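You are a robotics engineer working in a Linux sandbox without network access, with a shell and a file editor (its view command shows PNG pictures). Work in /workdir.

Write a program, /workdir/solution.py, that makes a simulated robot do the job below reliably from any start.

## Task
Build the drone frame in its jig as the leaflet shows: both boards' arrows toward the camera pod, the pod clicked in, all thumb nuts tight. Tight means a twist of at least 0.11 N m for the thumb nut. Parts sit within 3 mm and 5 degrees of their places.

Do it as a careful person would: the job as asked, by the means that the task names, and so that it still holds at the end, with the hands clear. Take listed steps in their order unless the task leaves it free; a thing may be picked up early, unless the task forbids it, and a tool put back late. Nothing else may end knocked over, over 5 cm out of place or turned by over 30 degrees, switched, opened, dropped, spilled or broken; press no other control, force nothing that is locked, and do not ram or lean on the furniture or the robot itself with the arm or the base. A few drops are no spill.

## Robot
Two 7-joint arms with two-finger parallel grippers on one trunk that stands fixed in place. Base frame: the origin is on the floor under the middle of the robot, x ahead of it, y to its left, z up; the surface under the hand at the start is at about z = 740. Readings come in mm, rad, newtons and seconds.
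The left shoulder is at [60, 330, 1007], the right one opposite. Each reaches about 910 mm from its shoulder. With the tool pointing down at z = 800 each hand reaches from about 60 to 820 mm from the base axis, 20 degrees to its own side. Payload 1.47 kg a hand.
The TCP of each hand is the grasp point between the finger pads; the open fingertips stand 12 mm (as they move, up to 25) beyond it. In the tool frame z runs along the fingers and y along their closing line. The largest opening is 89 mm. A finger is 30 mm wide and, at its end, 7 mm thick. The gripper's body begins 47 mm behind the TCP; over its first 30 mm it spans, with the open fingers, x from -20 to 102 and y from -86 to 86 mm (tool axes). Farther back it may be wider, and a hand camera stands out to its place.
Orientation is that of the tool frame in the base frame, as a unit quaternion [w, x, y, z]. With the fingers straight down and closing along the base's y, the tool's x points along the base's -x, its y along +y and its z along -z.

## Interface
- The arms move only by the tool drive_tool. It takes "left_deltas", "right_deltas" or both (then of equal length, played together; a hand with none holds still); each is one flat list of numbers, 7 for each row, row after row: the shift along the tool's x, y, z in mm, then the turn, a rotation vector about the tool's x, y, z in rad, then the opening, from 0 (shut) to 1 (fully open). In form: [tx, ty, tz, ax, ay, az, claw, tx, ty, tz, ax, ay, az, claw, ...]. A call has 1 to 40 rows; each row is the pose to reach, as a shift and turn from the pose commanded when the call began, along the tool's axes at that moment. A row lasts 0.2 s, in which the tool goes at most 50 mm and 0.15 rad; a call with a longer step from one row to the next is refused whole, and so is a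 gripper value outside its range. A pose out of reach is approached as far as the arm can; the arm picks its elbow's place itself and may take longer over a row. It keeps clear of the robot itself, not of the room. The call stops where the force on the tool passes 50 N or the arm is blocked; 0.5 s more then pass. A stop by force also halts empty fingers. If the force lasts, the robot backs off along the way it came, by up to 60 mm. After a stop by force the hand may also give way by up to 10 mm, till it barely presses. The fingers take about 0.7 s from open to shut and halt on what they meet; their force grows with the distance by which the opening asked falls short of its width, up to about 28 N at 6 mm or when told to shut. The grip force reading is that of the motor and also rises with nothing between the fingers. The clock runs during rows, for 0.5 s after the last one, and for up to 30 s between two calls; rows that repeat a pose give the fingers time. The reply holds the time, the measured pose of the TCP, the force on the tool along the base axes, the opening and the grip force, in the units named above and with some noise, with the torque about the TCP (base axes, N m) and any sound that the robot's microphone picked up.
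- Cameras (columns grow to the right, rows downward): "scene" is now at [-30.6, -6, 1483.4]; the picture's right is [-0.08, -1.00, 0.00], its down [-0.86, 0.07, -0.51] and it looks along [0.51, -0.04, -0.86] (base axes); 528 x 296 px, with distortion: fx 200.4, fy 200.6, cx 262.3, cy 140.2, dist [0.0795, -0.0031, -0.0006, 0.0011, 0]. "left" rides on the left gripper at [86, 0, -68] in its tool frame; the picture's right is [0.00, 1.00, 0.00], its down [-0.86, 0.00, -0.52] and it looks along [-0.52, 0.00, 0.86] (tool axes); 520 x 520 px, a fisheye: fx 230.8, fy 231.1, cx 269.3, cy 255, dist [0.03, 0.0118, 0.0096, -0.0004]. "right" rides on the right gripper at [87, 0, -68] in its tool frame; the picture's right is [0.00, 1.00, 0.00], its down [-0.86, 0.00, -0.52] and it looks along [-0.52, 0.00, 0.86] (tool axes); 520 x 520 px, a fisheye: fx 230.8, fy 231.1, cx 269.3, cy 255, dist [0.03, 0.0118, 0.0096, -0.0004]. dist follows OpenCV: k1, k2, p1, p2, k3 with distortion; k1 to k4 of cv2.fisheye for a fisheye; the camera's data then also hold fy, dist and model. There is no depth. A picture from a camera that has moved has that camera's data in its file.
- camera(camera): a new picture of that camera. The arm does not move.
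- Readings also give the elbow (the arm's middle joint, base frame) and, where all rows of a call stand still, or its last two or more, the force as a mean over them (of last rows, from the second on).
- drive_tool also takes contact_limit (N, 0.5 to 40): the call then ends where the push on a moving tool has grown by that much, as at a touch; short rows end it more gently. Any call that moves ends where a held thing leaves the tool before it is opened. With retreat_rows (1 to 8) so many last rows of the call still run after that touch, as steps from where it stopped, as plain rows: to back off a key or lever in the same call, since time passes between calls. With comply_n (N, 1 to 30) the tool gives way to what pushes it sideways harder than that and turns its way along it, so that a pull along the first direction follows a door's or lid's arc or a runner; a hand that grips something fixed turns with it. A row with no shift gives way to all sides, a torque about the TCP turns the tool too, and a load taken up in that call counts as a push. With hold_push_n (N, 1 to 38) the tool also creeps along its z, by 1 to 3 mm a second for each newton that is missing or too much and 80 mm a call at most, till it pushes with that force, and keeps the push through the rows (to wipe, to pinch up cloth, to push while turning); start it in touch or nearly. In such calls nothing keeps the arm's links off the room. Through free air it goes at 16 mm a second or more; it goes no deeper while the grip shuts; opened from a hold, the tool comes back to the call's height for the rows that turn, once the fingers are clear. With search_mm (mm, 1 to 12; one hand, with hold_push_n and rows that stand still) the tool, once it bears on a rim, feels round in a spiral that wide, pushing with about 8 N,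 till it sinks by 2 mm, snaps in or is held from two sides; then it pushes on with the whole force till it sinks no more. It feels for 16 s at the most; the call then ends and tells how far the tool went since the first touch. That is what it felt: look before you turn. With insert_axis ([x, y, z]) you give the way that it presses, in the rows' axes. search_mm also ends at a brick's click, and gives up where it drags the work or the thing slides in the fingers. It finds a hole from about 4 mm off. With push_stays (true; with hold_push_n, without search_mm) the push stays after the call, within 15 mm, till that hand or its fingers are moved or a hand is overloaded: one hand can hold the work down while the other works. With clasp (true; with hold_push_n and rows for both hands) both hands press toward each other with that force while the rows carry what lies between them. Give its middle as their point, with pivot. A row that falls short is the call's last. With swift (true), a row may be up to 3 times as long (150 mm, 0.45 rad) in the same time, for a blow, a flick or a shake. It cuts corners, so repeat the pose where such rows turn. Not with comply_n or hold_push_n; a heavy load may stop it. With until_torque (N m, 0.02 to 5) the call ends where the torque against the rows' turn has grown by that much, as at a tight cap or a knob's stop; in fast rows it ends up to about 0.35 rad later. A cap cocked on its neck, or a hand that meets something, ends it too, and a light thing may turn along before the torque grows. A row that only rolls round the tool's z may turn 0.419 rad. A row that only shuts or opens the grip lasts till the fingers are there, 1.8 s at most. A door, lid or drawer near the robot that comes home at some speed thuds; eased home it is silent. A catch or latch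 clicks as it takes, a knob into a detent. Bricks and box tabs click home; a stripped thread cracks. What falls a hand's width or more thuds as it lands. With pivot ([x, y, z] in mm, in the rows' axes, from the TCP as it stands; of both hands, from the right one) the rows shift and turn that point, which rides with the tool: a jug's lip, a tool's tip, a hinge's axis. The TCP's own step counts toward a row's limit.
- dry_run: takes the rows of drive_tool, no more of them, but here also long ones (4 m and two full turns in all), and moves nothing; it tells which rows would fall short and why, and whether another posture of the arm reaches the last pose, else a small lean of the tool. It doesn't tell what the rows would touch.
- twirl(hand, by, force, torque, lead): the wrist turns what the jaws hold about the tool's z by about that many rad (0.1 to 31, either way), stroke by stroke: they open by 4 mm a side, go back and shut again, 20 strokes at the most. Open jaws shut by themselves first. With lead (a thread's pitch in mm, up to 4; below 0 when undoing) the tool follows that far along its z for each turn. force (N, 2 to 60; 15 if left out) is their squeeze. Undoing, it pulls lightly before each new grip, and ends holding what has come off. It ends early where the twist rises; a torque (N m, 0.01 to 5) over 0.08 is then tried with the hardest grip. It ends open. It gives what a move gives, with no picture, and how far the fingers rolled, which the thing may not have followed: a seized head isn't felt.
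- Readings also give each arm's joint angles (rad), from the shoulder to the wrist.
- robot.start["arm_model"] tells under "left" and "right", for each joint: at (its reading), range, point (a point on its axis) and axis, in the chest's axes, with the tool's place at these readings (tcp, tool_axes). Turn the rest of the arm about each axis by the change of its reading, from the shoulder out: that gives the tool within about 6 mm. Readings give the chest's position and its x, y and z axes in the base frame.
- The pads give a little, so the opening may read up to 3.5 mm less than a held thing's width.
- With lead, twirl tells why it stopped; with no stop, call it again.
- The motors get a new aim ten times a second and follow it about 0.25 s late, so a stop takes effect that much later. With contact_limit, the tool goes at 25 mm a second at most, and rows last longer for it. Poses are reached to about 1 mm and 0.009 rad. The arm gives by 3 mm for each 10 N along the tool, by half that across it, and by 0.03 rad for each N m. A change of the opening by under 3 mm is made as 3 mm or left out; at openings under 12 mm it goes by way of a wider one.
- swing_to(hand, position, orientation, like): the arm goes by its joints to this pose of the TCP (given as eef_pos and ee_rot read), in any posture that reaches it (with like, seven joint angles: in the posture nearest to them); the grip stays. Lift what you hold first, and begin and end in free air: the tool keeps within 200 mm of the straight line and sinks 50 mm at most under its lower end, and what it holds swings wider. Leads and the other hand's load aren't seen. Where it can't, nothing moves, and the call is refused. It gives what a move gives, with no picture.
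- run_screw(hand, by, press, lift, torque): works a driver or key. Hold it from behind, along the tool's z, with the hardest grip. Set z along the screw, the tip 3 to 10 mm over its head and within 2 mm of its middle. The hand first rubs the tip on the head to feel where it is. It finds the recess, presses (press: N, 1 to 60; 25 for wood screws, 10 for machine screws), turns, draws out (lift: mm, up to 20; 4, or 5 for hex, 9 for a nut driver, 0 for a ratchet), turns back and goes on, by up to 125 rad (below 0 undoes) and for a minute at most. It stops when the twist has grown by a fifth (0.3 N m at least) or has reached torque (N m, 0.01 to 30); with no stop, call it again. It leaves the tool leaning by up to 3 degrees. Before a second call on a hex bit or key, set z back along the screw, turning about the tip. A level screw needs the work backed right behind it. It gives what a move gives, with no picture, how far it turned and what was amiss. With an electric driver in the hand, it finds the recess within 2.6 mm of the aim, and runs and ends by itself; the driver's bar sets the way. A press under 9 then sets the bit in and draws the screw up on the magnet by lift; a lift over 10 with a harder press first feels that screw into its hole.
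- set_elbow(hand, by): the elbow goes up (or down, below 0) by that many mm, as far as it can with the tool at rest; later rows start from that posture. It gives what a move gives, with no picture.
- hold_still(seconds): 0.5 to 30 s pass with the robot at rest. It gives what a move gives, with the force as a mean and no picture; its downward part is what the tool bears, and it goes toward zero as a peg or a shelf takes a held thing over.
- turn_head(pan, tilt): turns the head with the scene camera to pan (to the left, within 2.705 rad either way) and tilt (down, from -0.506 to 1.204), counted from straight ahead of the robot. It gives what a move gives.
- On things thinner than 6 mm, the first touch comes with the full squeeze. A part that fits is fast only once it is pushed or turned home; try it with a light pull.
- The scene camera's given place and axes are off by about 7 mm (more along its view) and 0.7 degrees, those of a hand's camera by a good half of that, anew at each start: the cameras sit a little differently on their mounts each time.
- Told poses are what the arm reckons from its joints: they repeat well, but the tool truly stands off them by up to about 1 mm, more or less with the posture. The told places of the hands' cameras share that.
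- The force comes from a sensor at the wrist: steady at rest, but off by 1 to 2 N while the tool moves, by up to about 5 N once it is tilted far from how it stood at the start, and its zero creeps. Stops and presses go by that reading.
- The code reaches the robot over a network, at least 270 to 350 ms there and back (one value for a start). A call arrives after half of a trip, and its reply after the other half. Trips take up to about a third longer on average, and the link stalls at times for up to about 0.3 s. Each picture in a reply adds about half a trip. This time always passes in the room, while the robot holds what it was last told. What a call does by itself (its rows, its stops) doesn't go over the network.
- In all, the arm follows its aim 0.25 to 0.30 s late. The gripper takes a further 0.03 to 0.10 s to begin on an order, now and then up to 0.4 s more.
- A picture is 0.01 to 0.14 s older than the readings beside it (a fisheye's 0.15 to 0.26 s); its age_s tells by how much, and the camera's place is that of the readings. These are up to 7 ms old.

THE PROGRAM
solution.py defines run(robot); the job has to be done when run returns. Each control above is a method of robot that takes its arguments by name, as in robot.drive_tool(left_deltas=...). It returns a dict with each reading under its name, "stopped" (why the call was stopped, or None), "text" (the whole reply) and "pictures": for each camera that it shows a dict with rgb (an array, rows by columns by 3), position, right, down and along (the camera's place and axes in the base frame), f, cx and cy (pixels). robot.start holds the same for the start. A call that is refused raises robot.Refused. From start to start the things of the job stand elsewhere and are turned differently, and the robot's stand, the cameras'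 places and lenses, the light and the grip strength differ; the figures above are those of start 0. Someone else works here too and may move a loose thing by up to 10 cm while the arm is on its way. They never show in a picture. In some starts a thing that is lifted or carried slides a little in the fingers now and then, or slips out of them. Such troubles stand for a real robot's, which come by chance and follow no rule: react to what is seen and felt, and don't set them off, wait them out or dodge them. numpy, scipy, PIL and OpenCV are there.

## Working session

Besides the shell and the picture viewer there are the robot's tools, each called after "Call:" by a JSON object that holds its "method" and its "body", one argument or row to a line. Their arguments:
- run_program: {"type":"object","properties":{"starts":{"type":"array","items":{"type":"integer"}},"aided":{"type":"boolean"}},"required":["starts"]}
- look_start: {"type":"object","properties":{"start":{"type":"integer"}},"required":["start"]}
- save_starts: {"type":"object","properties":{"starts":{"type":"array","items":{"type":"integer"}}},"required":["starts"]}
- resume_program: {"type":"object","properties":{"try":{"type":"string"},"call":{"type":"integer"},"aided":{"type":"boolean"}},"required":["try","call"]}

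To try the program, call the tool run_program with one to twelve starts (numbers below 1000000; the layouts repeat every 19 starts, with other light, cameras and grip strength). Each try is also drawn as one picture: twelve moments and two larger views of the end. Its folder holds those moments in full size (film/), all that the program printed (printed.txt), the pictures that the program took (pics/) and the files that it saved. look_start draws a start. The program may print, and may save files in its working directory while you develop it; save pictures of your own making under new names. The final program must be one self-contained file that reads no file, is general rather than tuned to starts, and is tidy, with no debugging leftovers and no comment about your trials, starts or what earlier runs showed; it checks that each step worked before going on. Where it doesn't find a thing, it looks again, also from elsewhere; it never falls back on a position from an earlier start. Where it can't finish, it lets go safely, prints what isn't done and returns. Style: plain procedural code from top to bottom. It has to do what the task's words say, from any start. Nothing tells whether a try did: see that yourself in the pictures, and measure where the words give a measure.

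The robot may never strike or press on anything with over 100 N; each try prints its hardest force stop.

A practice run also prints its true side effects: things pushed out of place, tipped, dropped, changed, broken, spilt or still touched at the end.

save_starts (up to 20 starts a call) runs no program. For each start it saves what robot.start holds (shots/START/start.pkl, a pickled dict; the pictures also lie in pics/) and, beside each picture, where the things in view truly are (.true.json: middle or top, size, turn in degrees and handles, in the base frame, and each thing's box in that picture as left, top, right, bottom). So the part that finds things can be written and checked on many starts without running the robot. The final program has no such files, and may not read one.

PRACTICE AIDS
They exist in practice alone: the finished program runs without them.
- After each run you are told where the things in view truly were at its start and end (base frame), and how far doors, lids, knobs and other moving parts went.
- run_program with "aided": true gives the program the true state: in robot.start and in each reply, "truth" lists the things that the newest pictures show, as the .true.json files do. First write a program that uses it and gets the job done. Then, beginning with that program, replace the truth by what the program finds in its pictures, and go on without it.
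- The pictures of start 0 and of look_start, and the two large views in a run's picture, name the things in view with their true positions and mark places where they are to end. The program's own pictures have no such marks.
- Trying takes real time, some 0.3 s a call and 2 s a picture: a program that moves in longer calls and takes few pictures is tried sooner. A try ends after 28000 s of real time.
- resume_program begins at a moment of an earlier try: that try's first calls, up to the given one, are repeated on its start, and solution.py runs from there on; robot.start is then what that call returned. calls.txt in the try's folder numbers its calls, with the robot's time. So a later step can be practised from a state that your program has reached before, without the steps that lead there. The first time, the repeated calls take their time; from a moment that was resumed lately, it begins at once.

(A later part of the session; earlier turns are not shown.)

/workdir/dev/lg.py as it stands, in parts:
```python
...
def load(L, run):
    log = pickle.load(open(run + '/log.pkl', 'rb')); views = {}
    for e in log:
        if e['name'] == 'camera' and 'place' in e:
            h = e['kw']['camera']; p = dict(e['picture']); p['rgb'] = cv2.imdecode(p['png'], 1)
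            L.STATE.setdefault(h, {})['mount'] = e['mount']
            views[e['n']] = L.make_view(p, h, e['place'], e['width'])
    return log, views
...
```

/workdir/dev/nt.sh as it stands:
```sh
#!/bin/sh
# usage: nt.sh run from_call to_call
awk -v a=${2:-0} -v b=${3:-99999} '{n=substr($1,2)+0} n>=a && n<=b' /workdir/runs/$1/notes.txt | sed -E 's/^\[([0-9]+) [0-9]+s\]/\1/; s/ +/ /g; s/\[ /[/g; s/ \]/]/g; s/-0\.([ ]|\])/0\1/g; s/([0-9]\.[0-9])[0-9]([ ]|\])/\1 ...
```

View /workdir/tmp/a.png

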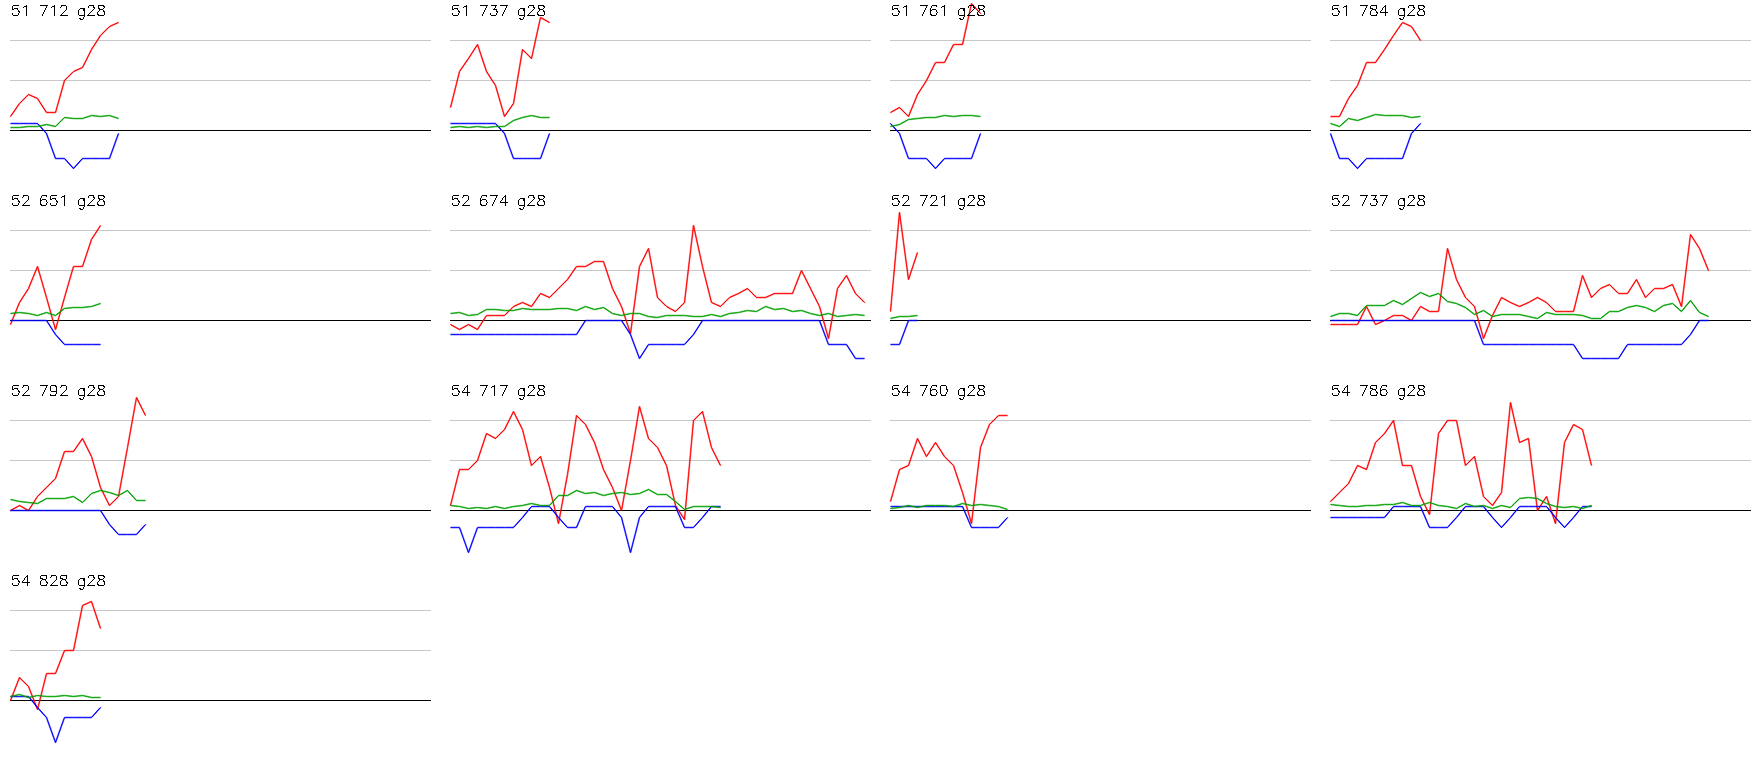

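```bash
cd /workdir/dev && for r in 51 52 54; do grep -h "resisted" ../runs/022_start$r/notes.txt | awk '{printf "%s %s M%s; ", $1,$4,$5}'; echo; done; sh nt.sh 022_start52 340 460 120 | grep -v "frame\|seen\|shut"; python3 - <<'E'
import pickle,numpy as np
np.set_printoptions(precision=2,suppress=True,linewidth=200)
log=pickle.load(open('/workdir/runs/022_start52/log.pkl','rb'))
for e in log:
    if 'reply' in e and 737<=e['n']<=779 and e['n']%2:
        r=e['reply']; print(e['n'],'%.0f'%e['real'],r['right_eef_pos'],r['right_contact_force'],r['right_ft_torque'],r['right_gripper_width'],r['right_joint angles'][6])
E
```

```text
[658 37.72 M-0.02; [667 37.89 M-0.01; [676 37.61 M0.05; [685 38.32 M-0.01; 
[492 28.57 M-0.05; [494 31.06 M-0.02; [513 24.78 M-0.03; [515 27.23 M-0.05; [517 32.82 M-0.08; [593 37.76 M-0.03; [602 35.46 M0.0; [604 35.98 M0.0; [606 36.55 M-0.01; [615 38.08 M-0.05; [624 37.95 M-0.03; 
[587 27.93 M-0.01; [589 30.52 M0.01; [591 33.03 M0.02; [665 38.21 M-0.05; [674 37.93 M-0.04; [683 38.34 M0.0; [692 37.69 M-0.02; 
341 take top plate left (409.9 297.9 752.7 | 87.0 t0.0) x 0 yaw 180 lean 0 cost 4.3 
351 in hand [-0.3 0.3 0.2 -0.0 0.0 0.1] 0.8 g 27.6
354 in hand [-0.2 0.3 0.2 -0.0 0.0 0.1] 0.8 g 27.4
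356 down [-0.1 -0.3 0.5] [0. -0.1 0.8] 
360 seated [-0.0 -0.0 0.1 -0.0 -0.2 -0.1] 0.72
367 take thumb nut right (368.0 -188.7 741.4 | 90.0 t0.0) x 0 yaw 0 lean 0 cost 0.3 
377 in hand [-0.2 0.0 -0.1 0 0.1 0] 0.7 g 28.3
380 in hand [-0.2 0.0 0.0 0 0.1 0] 0.9 g 27.6
382 down [0.0 0.1 0.8] [-0.8 -0.2 3.6] 
386 seated [-0.2 -0.1 0.7 0.0 0.0 0.] 0.99
389 take thumb nut right (348.5 -307.2 739.8 | 180.0 t0.0) x 0 yaw 0 lean 0 cost 0.4 
399 in hand [0.0 0 -0.2 0. 0.0 0.] 0.8 g 27.6
402 in hand [0.0 -0.0 -0.3 0. 0.0 0] 0.9 g 28.8
404 down [0.4 -0.0 6.0] [-0.1 -0.2 1.3] T
405 search [-1.5 -3.9 2.0] [2.2 1.5 0.8] stopped in row 4 (right hand): it sank and bears again, or is held from two sid
409 seated [-0.3 -0.2 0.1 -0.0 -0.0 0] 0.85
412 take thumb nut right (451.6 -436.5 739.3 | 90.0 t0.0) x 0 yaw 0 lean 0 cost 0.3 
422 in hand [0.2 0.0 0.0 0. 0.0 0.] 0.9 g 28.3
425 in hand [0.1 0.0 -0.1 0.0 -0.0 0] 0.9 g 28.0
427 down [1.2 0.4 5.4] [-2.7 -1.4 8.9] 
428 search [1.9 2.1 1.5] [-1.2 -0.2 3.3] stopped in row 4 (right hand): it sank and bears again, or is held from two sid
432 seated [-0.2 -0.2 1.9 0.0 0.0 0] 0.98
435 take thumb nut right (491.3 -224.2 745.9 | 90.0 t0.0) x -10.5 yaw 0 lean 0 cost 1.7 
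445 in hand [-0.2 -0.0 0.0 0. 0.2 0] 1.0 g 27.7
448 in hand [-0.1 0.0 -0.1 0 0.0 0] 1.0 g 28.1
450 down [0.0 0.0 1.3] [-2. 0.4 2.8] 
454 seated [-0.1 0.5 1.6 -0.0 0.0 0] 0.97
457 nut 0 right [0.1 -0.1 0.] (0.7 53)
737 23 [499.1, -81.5, 820.9] [0.3, 0.7, 1.0] [-0.04, 0.17, -0.01] 15.5 -2.751
739 22 [498.9, -81.7, 820.9] [1.4, 0.0, 0.8] [-0.07, 0.17, -0.01] 15.5 -2.529
741 20 [498.6, -82.0, 820.9] [-1.3, -2.7, 5.3] [-0.19, 0.24, 0.03] 15.5 -2.309
743 20 [498.1, -82.4, 820.9] [-0.1, -2.9, 1.8] [-0.05, 0.27, 0.0] 15.5 -2.072
745 11 [498.5, -82.6, 821.1] [-0.5, -3.0, 1.9] [-0.04, 0.16, 0.01] 15.5 -1.847
747 11 [498.5, -82.8, 821.0] [-3.3, -4.4, 3.3] [-0.2, 0.16, 0.03] 15.5 -1.616
749 10 [498.5, -83.1, 821.0] [-2.8, -4.5, 3.1] [-0.23, 0.2, 0.02] 15.5 -1.386
751 6 [498.2, -82.1, 821.0] [-1.6, -3.0, 2.2] [-0.15, 0.28, 0.09] 15.5 -1.166
753 7 [498.4, -80.8, 820.9] [-1.0, -0.4, 1.2] [-0.08, 0.27, 0.03] 15.5 -0.93
755 14 [499.0, -80.6, 820.8] [0.7, 0.3, 0.8] [-0.01, 0.21, 0.01] 14.8 -0.695
757 14 [498.8, -81.2, 820.8] [1.0, 0.3, 0.6] [-0.02, 0.21, 0.04] 14.8 -0.473
759 17 [498.9, -81.2, 820.8] [0.2, 0.7, 0.7] [-0.11, 0.02, 0.04] 14.8 -0.258
761 15 [498.8, -81.4, 820.8] [1.2, 0.8, 0.8] [-0.08, 0.25, 0.04] 14.8 -0.026
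763 12 [498.9, -81.6, 820.9] [1.0, 0.2, 0.9] [-0.07, 0.21, 0.02] 14.8 0.201
765 16 [498.0, -81.4, 820.6] [-0.8, -0.3, 0.9] [-0.04, 0.26, 0.1] 14.4 0.431
767 14 [498.2, -81.9, 820.6] [0.3, -0.1, 0.9] [-0.05, 0.15, 0.07] 14.4 0.653
769 14 [498.3, -81.8, 820.6] [-0.6, -1.6, 1.0] [-0.06, 0.18, 0.06] 14.4 0.885
771 17 [498.5, -82.1, 820.6] [-1.8, -2.2, 1.5] [-0.05, 0.19, 0.09] 14.8 1.115
773 15 [498.4, -82.7, 820.9] [-0.3, -1.7, 0.7] [-0.06, 0.15, 0.07] 14.8 1.328
775 17 [498.4, -82.9, 820.9] [-0.5, -3.2, 1.7] [-0.08, 0.2, 0.08] 14.8 1.55
777 14 [498.0, -81.9, 820.6] [-2.8, -2.8, 1.1] [-0.1, 0.22, 0.19] 15.1 1.773
779 10 [498.6, -81.0, 820.7] [-0.7, -0.1, 0.6] [-0.03, 0.27, 0.11] 15.5 1.993
```

```bash
cd /workdir; ls; ls dev; wc -l dev/s[0-9]_*.py solution.py; ls -d runs/* 2>/dev/null | tail -20
```

```text
dev
pics
runs
shots
solution.py
start0
tmp
tools_montage.py
tools_truth.py
base0.py
body.py
cal0.py
cal_left0.npy
cal_right0.npy
data.py
exp.py
exp_base.py
exp_common.py
geo.py
lg.py
lgp.py
lib.py
log.py
m0.py
mkexp.sh
nt.sh
offline.py
old_lib.py
old_s4_motion.py
pr.sh
s1_head.py
s2_shapes.py
s3_vision.py
s4_motion.py
s5_jig.py
s6_parts.py
s7_plan.py
s8_work.py
s9_run.py
sol_022.py
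t1.py
t10.py
t11.py
t12.py
t13.py
t14.py
t15.py
t16.py
t17.py
t18.py
t19.py
t2.py
t20.py
t21.py
t22.py
t23.py
t24.py
t25.py
t26.py
t27.py
t28.py
t29.py
t3.py
t30.py
t31.py
t32.py
t33.py
t34.py
t35.py
t36.py
t37.py
t38.py
t39.py
t4.py
t40.py
t5.py
t6.py
t7.py
t8.py
t9.py
view.py
viz.py
    82 dev/s1_head.py
   184 dev/s2_shapes.py
   226 dev/s3_vision.py
   229 dev/s4_motion.py
   106 dev/s5_jig.py
   195 dev/s6_parts.py
   173 dev/s7_plan.py
   293 dev/s8_work.py
   182 dev/s9_run.py
  1720 solution.py
  3390 total
runs/017_start43
runs/017_start48
runs/018_start38
runs/018_start40
runs/019_start38
runs/019_start39
runs/019_start43
runs/019_start48
runs/020_start41
runs/020_start42
runs/020_start44
runs/020_start49
runs/021_start45
runs/021_start46
runs/021_start47
runs/021_start50
runs/022_start51
runs/022_start52
runs/022_start53
runs/022_start54
```

```bash
cd /workdir/dev; cat s1_*.py s2_*.py s3_*.py
```

```text
"""Builds the drone frame in its jig, in the order of the leaflet.

Lengths are mm, angles rad, poses 4 x 4 matrices in the base frame. A part's own frame has its
origin on its underside, z up; the jig's has its origin in the middle of the bottom plate's top
face, with x toward the pod.
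"""
import cv2
import numpy as np
from scipy import ndimage
from scipy.optimize import least_squares
from scipy.spatial.transform import Rotation

HANDS = ("left", "right")
SIDE = {"left": 1.0, "right": -1.0}
DEG = np.pi / 180

STATE = {}


# ---------------------------------------------------------------- poses

def frame(place=(0, 0, 0), yaw=0.0):
    pose = np.eye(4)
    pose[:2, :2] = [[np.cos(yaw), -np.sin(yaw)], [np.sin(yaw), np.cos(yaw)]]
    pose[:3, 3] = place
    return pose


def twist(step):
    """The pose made by a shift and a rotation vector, given as six numbers."""
    pose = frame(step[:3])
    pose[:3, :3] = Rotation.from_rotvec(np.array(step[3:6], float)).as_matrix()
    return pose


def untwist(pose):
    return np.r_[pose[:3, 3], Rotation.from_matrix(pose[:3, :3]).as_rotvec()]


def inverse(pose):
    back = np.eye(4)
    back[:3, :3] = pose[:3, :3].T
    back[:3, 3] = -pose[:3, :3].T @ pose[:3, 3]
    return back


def carry(pose, points):
    return np.asarray(points, float) @ pose[:3, :3].T + pose[:3, 3]


def shifted(pose, shift):
    return frame(shift) @ pose


def yaw_of(pose):
    return np.arctan2(pose[1, 0], pose[0, 0])


def tilt_of(pose):
    return np.arccos(min(1.0, abs(pose[2, 2])))


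def wrap(angle):
    return (angle + np.pi) % (2 * np.pi) - np.pi


def unit(vectors):
    vectors = np.asarray(vectors, float)
    return vectors / (np.linalg.norm(vectors, axis=-1, keepdims=True) + 1e-12)


def apart(a, b):
    """The level distance between two places."""
    return np.hypot(a[0] - b[0], a[1] - b[1])


FLIP = np.diag([-1.0, 1.0, -1.0, 1.0])


def tool_at(place, yaw, pitch=0.0):
    """The tool pointing down with its camera looking toward yaw; pitch leans the fingers that way."""
    return frame(place, yaw) @ twist([0, 0, 0, 0, -pitch, 0]) @ FLIP


# ---------------------------------------------------------------- shapes of the kit

# What an edge is told by: either of two weightings of red, green and blue that give more inside than outside.
LIGHT, DARK, YELLOW = (0.33, 0.33, 0.33), (-0.33, -0.33, -0.33), (0.5, 0.5, -1.0)
TONES = {
    "any": [LIGHT, DARK], "dark": [DARK] * 2, "light": [LIGHT] * 2, "yellow": [YELLOW] * 2, "gold": [YELLOW, LIGHT],
    "blue": [(-1.0, 0.0, 1.0)] * 2, "orange": [(1.0, -0.3, -0.7)] * 2, "purple": [(0.4, -1.0, 0.6)] * 2,
    "red": [(1.0, -0.6, -0.4)] * 2,
}
OUTER, INNER = 47.0, 21.57      # how far the long and the short bolts stand from the middle
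DIAGONALS = np.pi / 4 + np.arange(4) * np.pi / 2


def polar(radius, angle):
    return np.stack([radius * np.cos(angle), radius * np.sin(angle)], -1)


def circle(radius, centre=(0, 0), count=32):
    return polar(radius, np.arange(count) * 2 * np.pi / count) + centre


def box(x0, x1, y0, y1):
    return np.array([[x0, y0], [x1, y0], [x1, y1], [x0, y1]], float)


def mirrored(half):
    """The closed outline whose half at y > 0 is given from front to rear."""
    half = np.array(half, float)
    return np.vstack([half, half[::-1] * [1, -1]])


def at_height(points, z):
    return np.c_[points, np.full(len(points), float(z))]


def turned(points, angle):
    return carry(frame(yaw=angle), at_height(points, 0))[:, :2]


def rim(outline, z, tone, depth=0.0, step=2.0, margin=0.0):
    """Points along a level outline (anticlockwise) that tops a wall of this depth."""
    ends = np.roll(outline, -1, 0)
    lengths = np.linalg.norm(ends - outline, axis=1)
    total = np.r_[0, np.cumsum(lengths)]
    count = max(10, int(total[-1] / step))
    along = (np.arange(count) + 0.5) * total[-1] / count
    side = np.searchsorted(total, along) - 1
    keep = (along - total[side] >= margin) & (total[side + 1] - along >= margin)
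    along, side = along[keep], side[keep]
    way = unit(ends - outline)[side]
    points = outline[side] + way * (along - total[side])[:, None]
    return {"point": at_height(points, z), "way": at_height(way, 0), "depth": depth, "tone": tone}


def drum(radius, z0, z1, centre=(0, 0)):
    return np.vstack([at_height(circle(radius, centre), z) for z in (z0, z1)])


def brick(x0, x1, y0, y1, z0, z1):
    return np.vstack([at_height(box(x0, x1, y0, y1), z) for z in (z0, z1)])


def lobe(angle, start, end):
    """The outline of the ear of a plate round a long bolt, between two points on its flanks."""
    arc = polar(9.0, np.linspace(-np.pi / 2, np.pi / 2, 13)) + [OUTER, 0]
    return turned(np.vstack([[start, -9], arc, [end, 9]]), angle)


def corner(x, y, radius, start):
    return polar(radius, start + np.linspace(0, np.pi / 2, 5)) + [x, y]


def jig_shape():
    pads = [rim(turned(box(120, 150, -15, 15), a), 0, "blue", step=3, margin=2) for a in DIAGONALS]
    return {"rims": pads, "solids": []}


def bottom_shape():
    half = np.vstack([corner(103, 16, 5, 0), lobe(DIAGONALS[0], 38.7, 26.4), lobe(DIAGONALS[1], 26.4, 38.7),
                      corner(-75, 16, 5, np.pi / 2)])
    outline = rim(mirrored(half), 0, "any", depth=3.0)
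    free = (outline["point"][:, 0] > -53) & (outline["point"][:, 0] < 57)
    outline.update(point=outline["point"][free], way=outline["way"][free])
    clips = [brick(47.1, 50.2, -8, 8, 1.7, 3.1), brick(103.6, 106.7, -8.8, 8.8, 1.8, 4.5),
             brick(58.1, 91.9, 18.15, 21.2, 2.6, 5.5), brick(58.1, 91.9, -21.2, -18.15, 2.6, 5.5)]
    bolts = [drum(size, 0, top, polar(radius, a)) for a in DIAGONALS for size, top, radius in ((2, 50.3, OUTER), (1.5, 30.5, INNER))]
    return {"rims": [outline], "solids": [(clip, "orange") for clip in clips] + [(bolt, "light") for bolt in bolts]}


def arm_shape():
    """The origin lies at the inner hole, x runs out to the motor."""
    outline = rim(mirrored([(104, 6.4), (50, 6.6), (35, 7.5), (-4, 7.5), (-10.8, 0.01)]), 6, "any", depth=6.0, step=1.5)
    free = outline["point"][:, 0] < 98
    outline.update(point=outline["point"][free], way=outline["way"][free])
    holes = [rim(circle(1.75), 6, "any", step=1), rim(circle(2.25, (OUTER - INNER, 0)), 6, "any", step=1)]
    return {"rims": [outline] + holes, "solids": [(drum(14.3, 13, 22.5, (113.43, 0)), "red")]}


def middle_shape():
    outline = np.vstack([lobe(a, 26.4, 26.4) for a in DIAGONALS])
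    holes = [rim(circle(size, polar(radius, a)), 3, "any", step=1) for a in DIAGONALS for size, radius in ((2.25, OUTER), (1.75, INNER))]
    return {"rims": [rim(outline, 3, "any", depth=3.0)] + holes, "solids": []}


def top_shape():
    half = np.vstack([lobe(DIAGONALS[0], 33.4, 26.4), lobe(DIAGONALS[1], 26.4, 38.7), corner(-74, 15, 6, np.pi / 2)])
    holes = [rim(circle(2.25, polar(OUTER, a)), 3, "any", step=1) for a in DIAGONALS]
    return {"rims": [rim(mirrored(half), 3, "any", depth=3.0)] + holes, "solids": []}


def board_shape(ring_tone, arrow, chip, chip_tone, z):
    rims = [rim(mirrored(arrow), z, "light", step=1.2, margin=0.8), rim(box(-chip, chip, -chip, chip), z, chip_tone, margin=1)]
    rims += [rim(circle(1.85, polar(INNER, a)), 8, "dark", step=0.9) for a in DIAGONALS]
    return {"rims": rims, "solids": [(drum(3.6, 5, 8, polar(INNER, a)), ring_tone) for a in DIAGONALS]}


def pod_shape():
    half = np.array([(-28.2, 18.3, 4.9), (-26.9, 17.9, 12.9), (20.9, 17.2, 1.3), (26.6, 14, 2.7), (27.4, 8.8, -2.5), (28.6, 10.6, 3.6),
                     (29.7, 7, 4.1), (-23.9, 16.9, 21.1), (-20.2, 16.4, 28.7), (5.8, 11.8, 41.8), (13.3, 15.6, 33.9),
                     (14.6, 11, 35.9), (8.9, 16.3, 35), (7.3, 10, 42.8), (-16.3, 10.1, 33.7)])
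    return {"rims": [], "solids": [(np.vstack([half, half * [1, -1, 1]]), "orange")]}


SHAPES = {
    "jig": jig_shape(),
    "bottom plate": bottom_shape(),
    "motor arm": arm_shape(),
    "middle plate": middle_shape(),
    "speed controller": board_shape("blue", [(9.4, 0.01), (0, 7.4), (0, 2.8), (-9, 2.8)], 11.5, "red", 7.5),
    "flight controller": board_shape("yellow", [(7, 0.01), (0, 5.7), (0, 2.1), (-6.8, 2.1)], 7.5, "dark", 6.5),
    "camera pod": pod_shape(),
    "spacer": {"rims": [rim(circle(2.3), 28, "dark", step=1)],
               "solids": [(drum(4.85, 0, 28), "purple"), (drum(5.25, 8, 20), "purple")]},
    "top plate": top_shape(),
    "thumb nut": {"rims": [rim(circle(2.0), 10.5, "dark", step=1)], "solids": [(drum(7.6, 1.5, 10.5), "gold")]},
}


# The parts in the order of the leaflet.
#   seats: their places on the frame; turns: their symmetry; entry: the height at which they meet bolts or clips;
#   floor: the fingertips' least height at the seat; middle, size: where they are in their own frame and how far they
#   extend; tall: whether they stand in a hand's way; doubt: how far off a rough pose may be; slight: the roll and
#   pitch in degrees that pass for level; sure: how well their edges must agree with the pictures
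FLAT = dict(turns=1, entry=51, middle=(0, 0, 3), tall=False, doubt=(4, 4, 6, 0.03, 0.03, 0.08), slight=(3, 3), sure=0.62)
ROUND = dict(turns=24, entry=51, size=9, tall=True, doubt=(4, 4, 1.5, 0.02, 0.02, 0), slight=(5, 5), sure=0.58)
KIT = {
    "motor arm": dict(FLAT, seats=[frame((*polar(INNER, a), 0), a) for a in DIAGONALS], floor=-2.5, middle=(60, 0, 3),
                      size=50, tall=True, doubt=(5, 5, 6, 0.1, 0.1, 0.05), slight=(9, 2)),
    "middle plate": dict(FLAT, seats=[frame((0, 0, 6))], turns=4, floor=0, size=40, sure=0.66),
    "speed controller": dict(FLAT, seats=[frame((0, 0, 9))], entry=31.5, floor=9, size=22),
    "flight controller": dict(FLAT, seats=[frame((0, 0, 17))], entry=31.5, floor=17, size=20),
    "camera pod": dict(FLAT, seats=[frame((73.8, 0, 1.5))], entry=6, floor=6, middle=(0, 0, 18), size=25, tall=True,
                       doubt=(8, 8, 4, 0.05, 0.05, 0.3)),
    "spacer": dict(ROUND, seats=[frame((*polar(OUTER, a), 9)) for a in DIAGONALS], floor=25, middle=(0, 0, 14)),
    "top plate": dict(FLAT, seats=[frame((0, 0, 37))], floor=26, size=50, sure=0.76),
    "thumb nut": dict(ROUND, seats=[frame((*polar(OUTER, a), 43.6)) for a in DIAGONALS], floor=43, middle=(0, 0, 6)),
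}


def grips(places, yaws, tips, widths, steepest=32, firm=True):
    """Ways to take a part: at these places along its x, the first the best, from these sides and with several leans.

    tips is the fingertips' height over its underside, wanted and at most; widths are that of the part, and the openings
    to take it and to let it go. Only a firm grip will do for putting it on the frame.
    """
    return [{"x": x, "yaw": yaw * DEG, "lean": lean * DEG, "tips": tips, "widths": widths, "firm": firm,
             "cost": (lean / 11) ** 2 + abs(x - places[0]) / 8}
            for x in places for yaw in yaws for lean in (0, -6, 6, -11, 11, -16, 16, -21, 21, -26, -32) if abs(lean) <= steepest]


GRIPS = {
    "motor arm": (grips((72, 80, 60, 46), (0, 180), (0.3, 3), (13.6, 26, 22))
                  + grips((30, 14), (0, 180), (0.3, 3), (15.0, 27, 23), firm=False)
                  + grips((113.43,), range(0, 360, 30), (9, 15), (28.6, 44, 40), firm=False)),
    "middle plate": grips((0,), (0,), (-4, 1.5), (56.1, 66, 64)),
    "speed controller": grips((0,), (0, 180), (-5, 2), (41.2, 54, 50)),
    "flight controller": grips((0,), (0, 90, 180, 270), (-5, 2), (37.8, 52, 48)),
    "camera pod": grips((-3,), (0, 180), (12, 19), (32.9, 50, 46)),
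    "spacer": grips((0, -8, 8), (0,), (12, 19), (10.8, 26, 20)),
    "top plate": grips((0,), (0, 180), (-5, 1.5), (56.1, 66, 64)),
    "thumb nut": grips((0, -10.5, 10.5), (0,), (1.5, 6.5), (15.5, 28, 24), steepest=16),
}


# ---------------------------------------------------------------- pictures

MOUNT = np.eye(4)               # a hand's camera in its tool frame, as it is told
MOUNT[:3, :3] = [[0, -0.8563, -0.5165], [1, 0, 0], [0, -0.5165, 0.8563]]
MOUNT[:3, :3] = Rotation.from_matrix(MOUNT[:3, :3]).as_matrix()
MOUNT[:3, 3] = [86.55, 0, -68.0]


def tip_depth(width):
    """How far the fingertips stand beyond the TCP at this opening."""
    return np.interp(width, [0, 14, 27, 40, 54, 70, 89], [24.4, 24.9, 24.9, 24.0, 22.0, 18.3, 12.0])


def make_view(picture, hand, place, width):
    """A picture with its colours balanced on the white body of the gripper, and its camera."""
    rgb = np.asarray(picture["rgb"], np.float32)
    rows, columns = rgb.shape[:2]
    white = np.median(rgb[int(0.88 * rows):int(0.95 * rows), int(0.4 * columns):int(0.6 * columns)], (0, 1)) + 1
    rgb = rgb * (white.mean() / white)
    level = np.percentile(rgb[int(0.15 * rows):int(0.6 * rows):4, int(0.2 * columns):int(0.8 * columns):4], 70)
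    tool = frame(place)
    axes = Rotation.from_matrix(np.array([picture["right"], picture["down"], picture["along"]]).T).as_matrix()
    tool[:3, :3] = axes @ MOUNT[:3, :3].T
    return {"rgb": (rgb * (180 / max(level, 20))).astype(np.float32), "hand": hand, "width": width,
            "tool": tool, "eye": tool @ STATE[hand]["mount"],
            "f": np.array([picture["f"], picture.get("fy", picture["f"])]),
            "centre": np.array([picture["cx"], picture["cy"]]), "dist": np.array(picture["dist"], float)}


def lens(view, seen):
    """Pixels of points given in the camera's own axes."""
    off_axis = np.hypot(seen[..., 0], seen[..., 1]) + 1e-9
    angle = np.arctan2(off_axis, seen[..., 2])
    bent = angle * np.polyval(np.r_[view["dist"][::-1], 1], angle * angle)
    return seen[..., :2] * (bent / off_axis)[..., None] * view["f"] + view["centre"]


def project(view, points):
    return lens(view, carry(inverse(view["eye"]), points))


def rays(view, pixels):
    flat = (np.asarray(pixels, float) - view["centre"]) / view["f"]
    bent = np.linalg.norm(flat, axis=-1) + 1e-9
    angle = bent
    for _ in range(10):
        angle = bent / np.polyval(np.r_[view["dist"][::-1], 1], angle * angle)
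    seen = np.concatenate([flat * (np.sin(angle) / bent)[..., None], np.cos(angle)[..., None]], -1)
    return seen @ view["eye"][:3, :3].T


def on_level(view, pixels, z):
    way, origin = rays(view, pixels), view["eye"][:3, 3]
    return origin + way * ((z - origin[2]) / np.minimum(way[..., 2], -1e-3))[..., None]


def sample(image, pixels, method=cv2.INTER_CUBIC):
    pixels = np.asarray(pixels, np.float32)
    return cv2.remap(image, pixels[..., 0], pixels[..., 1], method)


def gripper_boxes(width):
    tip, half = tip_depth(width), width / 2
    boxes = [((-25, -110, -200), (46, 110, -44))]
    for sign in (1, -1):
        for x, y0, y1, z0, z1 in ((16, -0.3, 8.5, -44, tip - 1), (16, 0, 13, -44, tip - 17), (20, 2, 42, -60, tip - 38)):
            ys = sorted((sign * (half + y0), sign * (half + y1)))
            boxes.append(((-x, ys[0], z0), (x, ys[1], z1)))
    return np.array(boxes, float)


def in_sight(view, points, backdrop=False):
    """Which points are in the picture and not behind the gripper; with backdrop, nor in front of it."""
    to_tool = inverse(view["tool"])
    origin = carry(to_tool, view["eye"][:3, 3])
    way = carry(to_tool, points) - origin
    way = np.where(np.abs(way) < 1e-6, 1e-6, way)
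    seen = np.linalg.norm(project(view, points) - np.array(view["rgb"].shape[1::-1]) / 2, axis=-1) < 0.485 * len(view["rgb"])
    for low, high in gripper_boxes(view["width"]):
        first, second = (low - origin) / way, (high - origin) / way
        enter, leave = np.minimum(first, second).max(-1), np.maximum(first, second).min(-1)
        seen &= ~((enter < leave) & (leave > 0) & ((enter < 1.01) | backdrop))
    return seen


def covered(view, parts):
    """The view with a map of how high these parts, given by kind and pose, stand at each of its pixels."""
    cover = np.zeros(view["rgb"].shape[:2], np.float32)
    pieces = [carry(pose, corners) for kind, pose in parts for corners, _ in SHAPES[kind]["solids"]]
    pieces += [carry(pose, np.vstack([line["point"] for line in SHAPES[kind]["rims"]])) for kind, pose in parts if SHAPES[kind]["rims"]]
    for points in sorted(pieces, key=lambda points: points[:, 2].max()):
        cv2.fillConvexPoly(cover, cv2.convexHull(np.round(project(view, points)).astype(np.int32)), float(points[:, 2].max()))
    return dict(view, cover=cv2.dilate(cover, np.ones((7, 7))))


def top_view(view, centre, size, scale):
    """The picture laid out on a level square round centre: its colours, and the place of each pixel."""
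    steps = (np.arange(int(size / scale)) - (int(size / scale) - 1) / 2) * scale
    places = np.stack(np.broadcast_arrays(centre[0] + steps[None], centre[1] + steps[:, None], centre[2]), -1)
    return sample(view["rgb"], project(view, places)), places


# ---------------------------------------------------------------- fitting a shape to edges

def inside(hull, points):
    """How far 2D points lie within a convex anticlockwise outline."""
    way = unit(np.roll(hull, -1, 0) - hull)
    offset = points[:, None] - hull
    return (way[:, 0] * offset[..., 1] - way[:, 1] * offset[..., 0]).min(1)


def shape_edges(shape, eye):
    """The edges of a shape as seen from eye, in its own frame: points, directions, outward normals, tones."""
    pieces, hulls = [], []
    for line in shape["rims"]:
        point, out = line["point"].copy(), np.cross(line["way"], [0, 0, 1.0])
        point[np.sum(out * (eye - point), 1) > 0, 2] -= line["depth"]
        if eye[2] > line["point"][0, 2]:
            pieces.append((point, line["way"], out, line["tone"], None))
    for number, (corners, tone) in enumerate(shape["solids"]):
        middle = corners.mean(0)
        ahead = unit(middle - eye)
        across = unit(np.cross(ahead, [0.31, 0.57, 0.76]))
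        axes = np.array([across, np.cross(ahead, across), ahead])
        seen = (corners - eye) @ axes.T
        flat = seen[:, :2] / seen[:, 2:] * np.linalg.norm(middle - eye)
        order = cv2.convexHull(flat.astype(np.float32), returnPoints=False)[:, 0]
        hulls.append((axes, np.linalg.norm(middle - eye), flat[order], middle))
        start, end = corners[order], corners[np.roll(order, -1)]
        total = np.r_[0, np.cumsum(np.linalg.norm(flat[np.roll(order, -1)] - flat[order], axis=1))]
        along = np.arange(0.5, total[-1], 1.3)
        side = np.searchsorted(total, along) - 1
        way = (end - start)[side]
        point = start[side] + way * ((along - total[side]) / np.diff(total)[side])[:, None]
        out = unit(np.cross(way, point - eye))
        pieces.append((point, unit(way), out * np.sign(np.sum(out * (point - middle), 1))[:, None], tone, number))
    result = []
    for point, way, out, tone, own in pieces:
        keep = np.ones(len(point), bool)
        for number, (axes, distance, hull, middle) in enumerate(hulls):
            seen = (point - eye) @ axes.T
            if number != own and (own is not None or tone == "any"):
                keep &= inside(hull, seen[:, :2] / np.maximum(seen[:, 2:], 1) * distance) < -0.3
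        result.append((point[keep], way[keep], out[keep], np.full(keep.sum(), tone, "U8")))
    return [np.concatenate(column) for column in zip(*result)]


def find_edges(view, shape, pose, reach):
    """For the visible edge points of a shape at pose: where the picture has that edge, within reach pixels."""
    point, way, out, tone = shape_edges(shape, carry(inverse(pose), view["eye"][:3, 3]))
    keep = in_sight(view, carry(pose, point), tone == "any") & in_sight(view, carry(pose, point + 1.5 * out), tone == "any")
    if "cover" in view and len(point):
        keep &= carry(pose, point)[:, 2] > sample(view["cover"], project(view, carry(pose, point))[None], cv2.INTER_NEAREST)[0]
    point, way, out, tone = point[keep], way[keep], out[keep], tone[keep]
    pixel = project(view, carry(pose, point))
    tangent = unit(project(view, carry(pose, point + 0.1 * way)) - pixel)
    normal = tangent[:, ::-1] * [1, -1]
    normal *= np.sign(np.sum(normal * (project(view, carry(pose, point + 0.1 * out)) - pixel), 1))[:, None]
    if not len(point):
        return {"point": point, "pixel": pixel, "normal": normal, "found": np.zeros(0, bool), "tone": tone, "strength": np.zeros(0)}
    steps = np.arange(-reach - 2.5, reach + 2.6, 0.5)
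    line = pixel[:, None] + steps[:, None] * normal[:, None]
    colours = sum(sample(view["rgb"], line + side * tangent[:, None]) for side in (-0.8, 0, 0.8)) / 3
    profiles = np.einsum("nsc,nkc->nsk", colours, np.array([TONES[t] for t in tone]))
    fall = np.max(-5 * ndimage.gaussian_filter1d(profiles, 1.4, axis=1, order=1, mode="nearest")[:, 4:-4], 2)
    fall *= (tone != "orange")[:, None] | (profiles[:, 8:, 0] < 0.5 * profiles[:, :-8, 0])
    steps = steps[4:-4]
    peak = (fall[:, 1:-1] >= fall[:, :-2]) & (fall[:, 1:-1] > fall[:, 2:])
    merit = np.sqrt(np.maximum(fall[:, 1:-1], 0)) * peak / (1 + (steps[1:-1] / (1.2 * reach)) ** 2)
    rows, best = np.arange(len(point)), merit.argmax(1) + 1
    before, top, after = fall[rows, best - 1], fall[rows, best], fall[rows, best + 1]
    offset = steps[best] + np.clip(0.25 * (before - after) / np.minimum(before - 2 * top + after, -1e-6), -0.5, 0.5)
    return {"point": point, "pixel": pixel + offset[:, None] * normal, "normal": normal, "tone": tone,
            "found": (merit.max(1) > 0) & (top > 9), "strength": top}


def misfit(view, edges, pose):
    """How many pixels each edge point of a shape at pose lies off the edge found for it."""
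    return np.sum((project(view, carry(pose, edges["point"])) - edges["pixel"]) * edges["normal"], 1)


def weighted_misfit(view, edges, pose):
    return misfit(view, edges, pose) * edges["found"] * np.clip(edges["strength"] / 30, 0.3, 1)


def robust_solve(residuals, start, spread, scale):
    """The numbers that make the residuals small, outliers aside, and stay near zero by their spread."""
    values, spread = np.array(start, float), np.array(spread, float)
    free = np.flatnonzero(spread > 0)
    for _ in range(4):
        now = residuals(values)
        slopes = np.stack([(residuals(values + 1e-4 * np.eye(len(values))[i]) - now) / 1e-4 for i in free], 1)
        weight = 1 / (1 + (now / scale) ** 2) ** 2 / (scale + 0.3) ** 2
        normal = slopes.T @ (slopes * weight[:, None]) + np.diag(spread[free] ** -2)
        values[free] -= np.linalg.solve(normal, slopes.T @ (weight * now) + values[free] / spread[free] ** 2)
    return values


def agreement(views, shape, pose):
    """The share of the shape's visible edge points that lie on an edge in the pictures, and their number."""
    hits = []
    for view in views:
        edges = find_edges(view, shape, pose, 2.0)
        hits.append(edges["found"] & (np.abs(misfit(view, edges, pose)) < 0.9))
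    hits = np.concatenate(hits)
    return hits.sum() / max(len(hits), 1), len(hits)


def fit(views, shape, guess, spread, reaches=(6, 4, 2.5, 1.5), axes=None):
    """The pose near guess at which the shape lies on the pictures' edges.

    spread is the doubt in the guess along and about the shape's own axes, or the given ones.
    """
    axes = twist(untwist(guess if axes is None else axes))
    rest, step = inverse(axes) @ guess, np.zeros(6)
    for reach in reaches:
        edges = [find_edges(view, shape, axes @ twist(step) @ rest, reach) for view in views]

        def residuals(values):
            pose = axes @ twist(values) @ rest
            return np.concatenate([weighted_misfit(view, found, pose) for view, found in zip(views, edges)])

        step = robust_solve(residuals, step, spread, 0.5 * reach)
    return twist(untwist(axes @ twist(step) @ rest))
```

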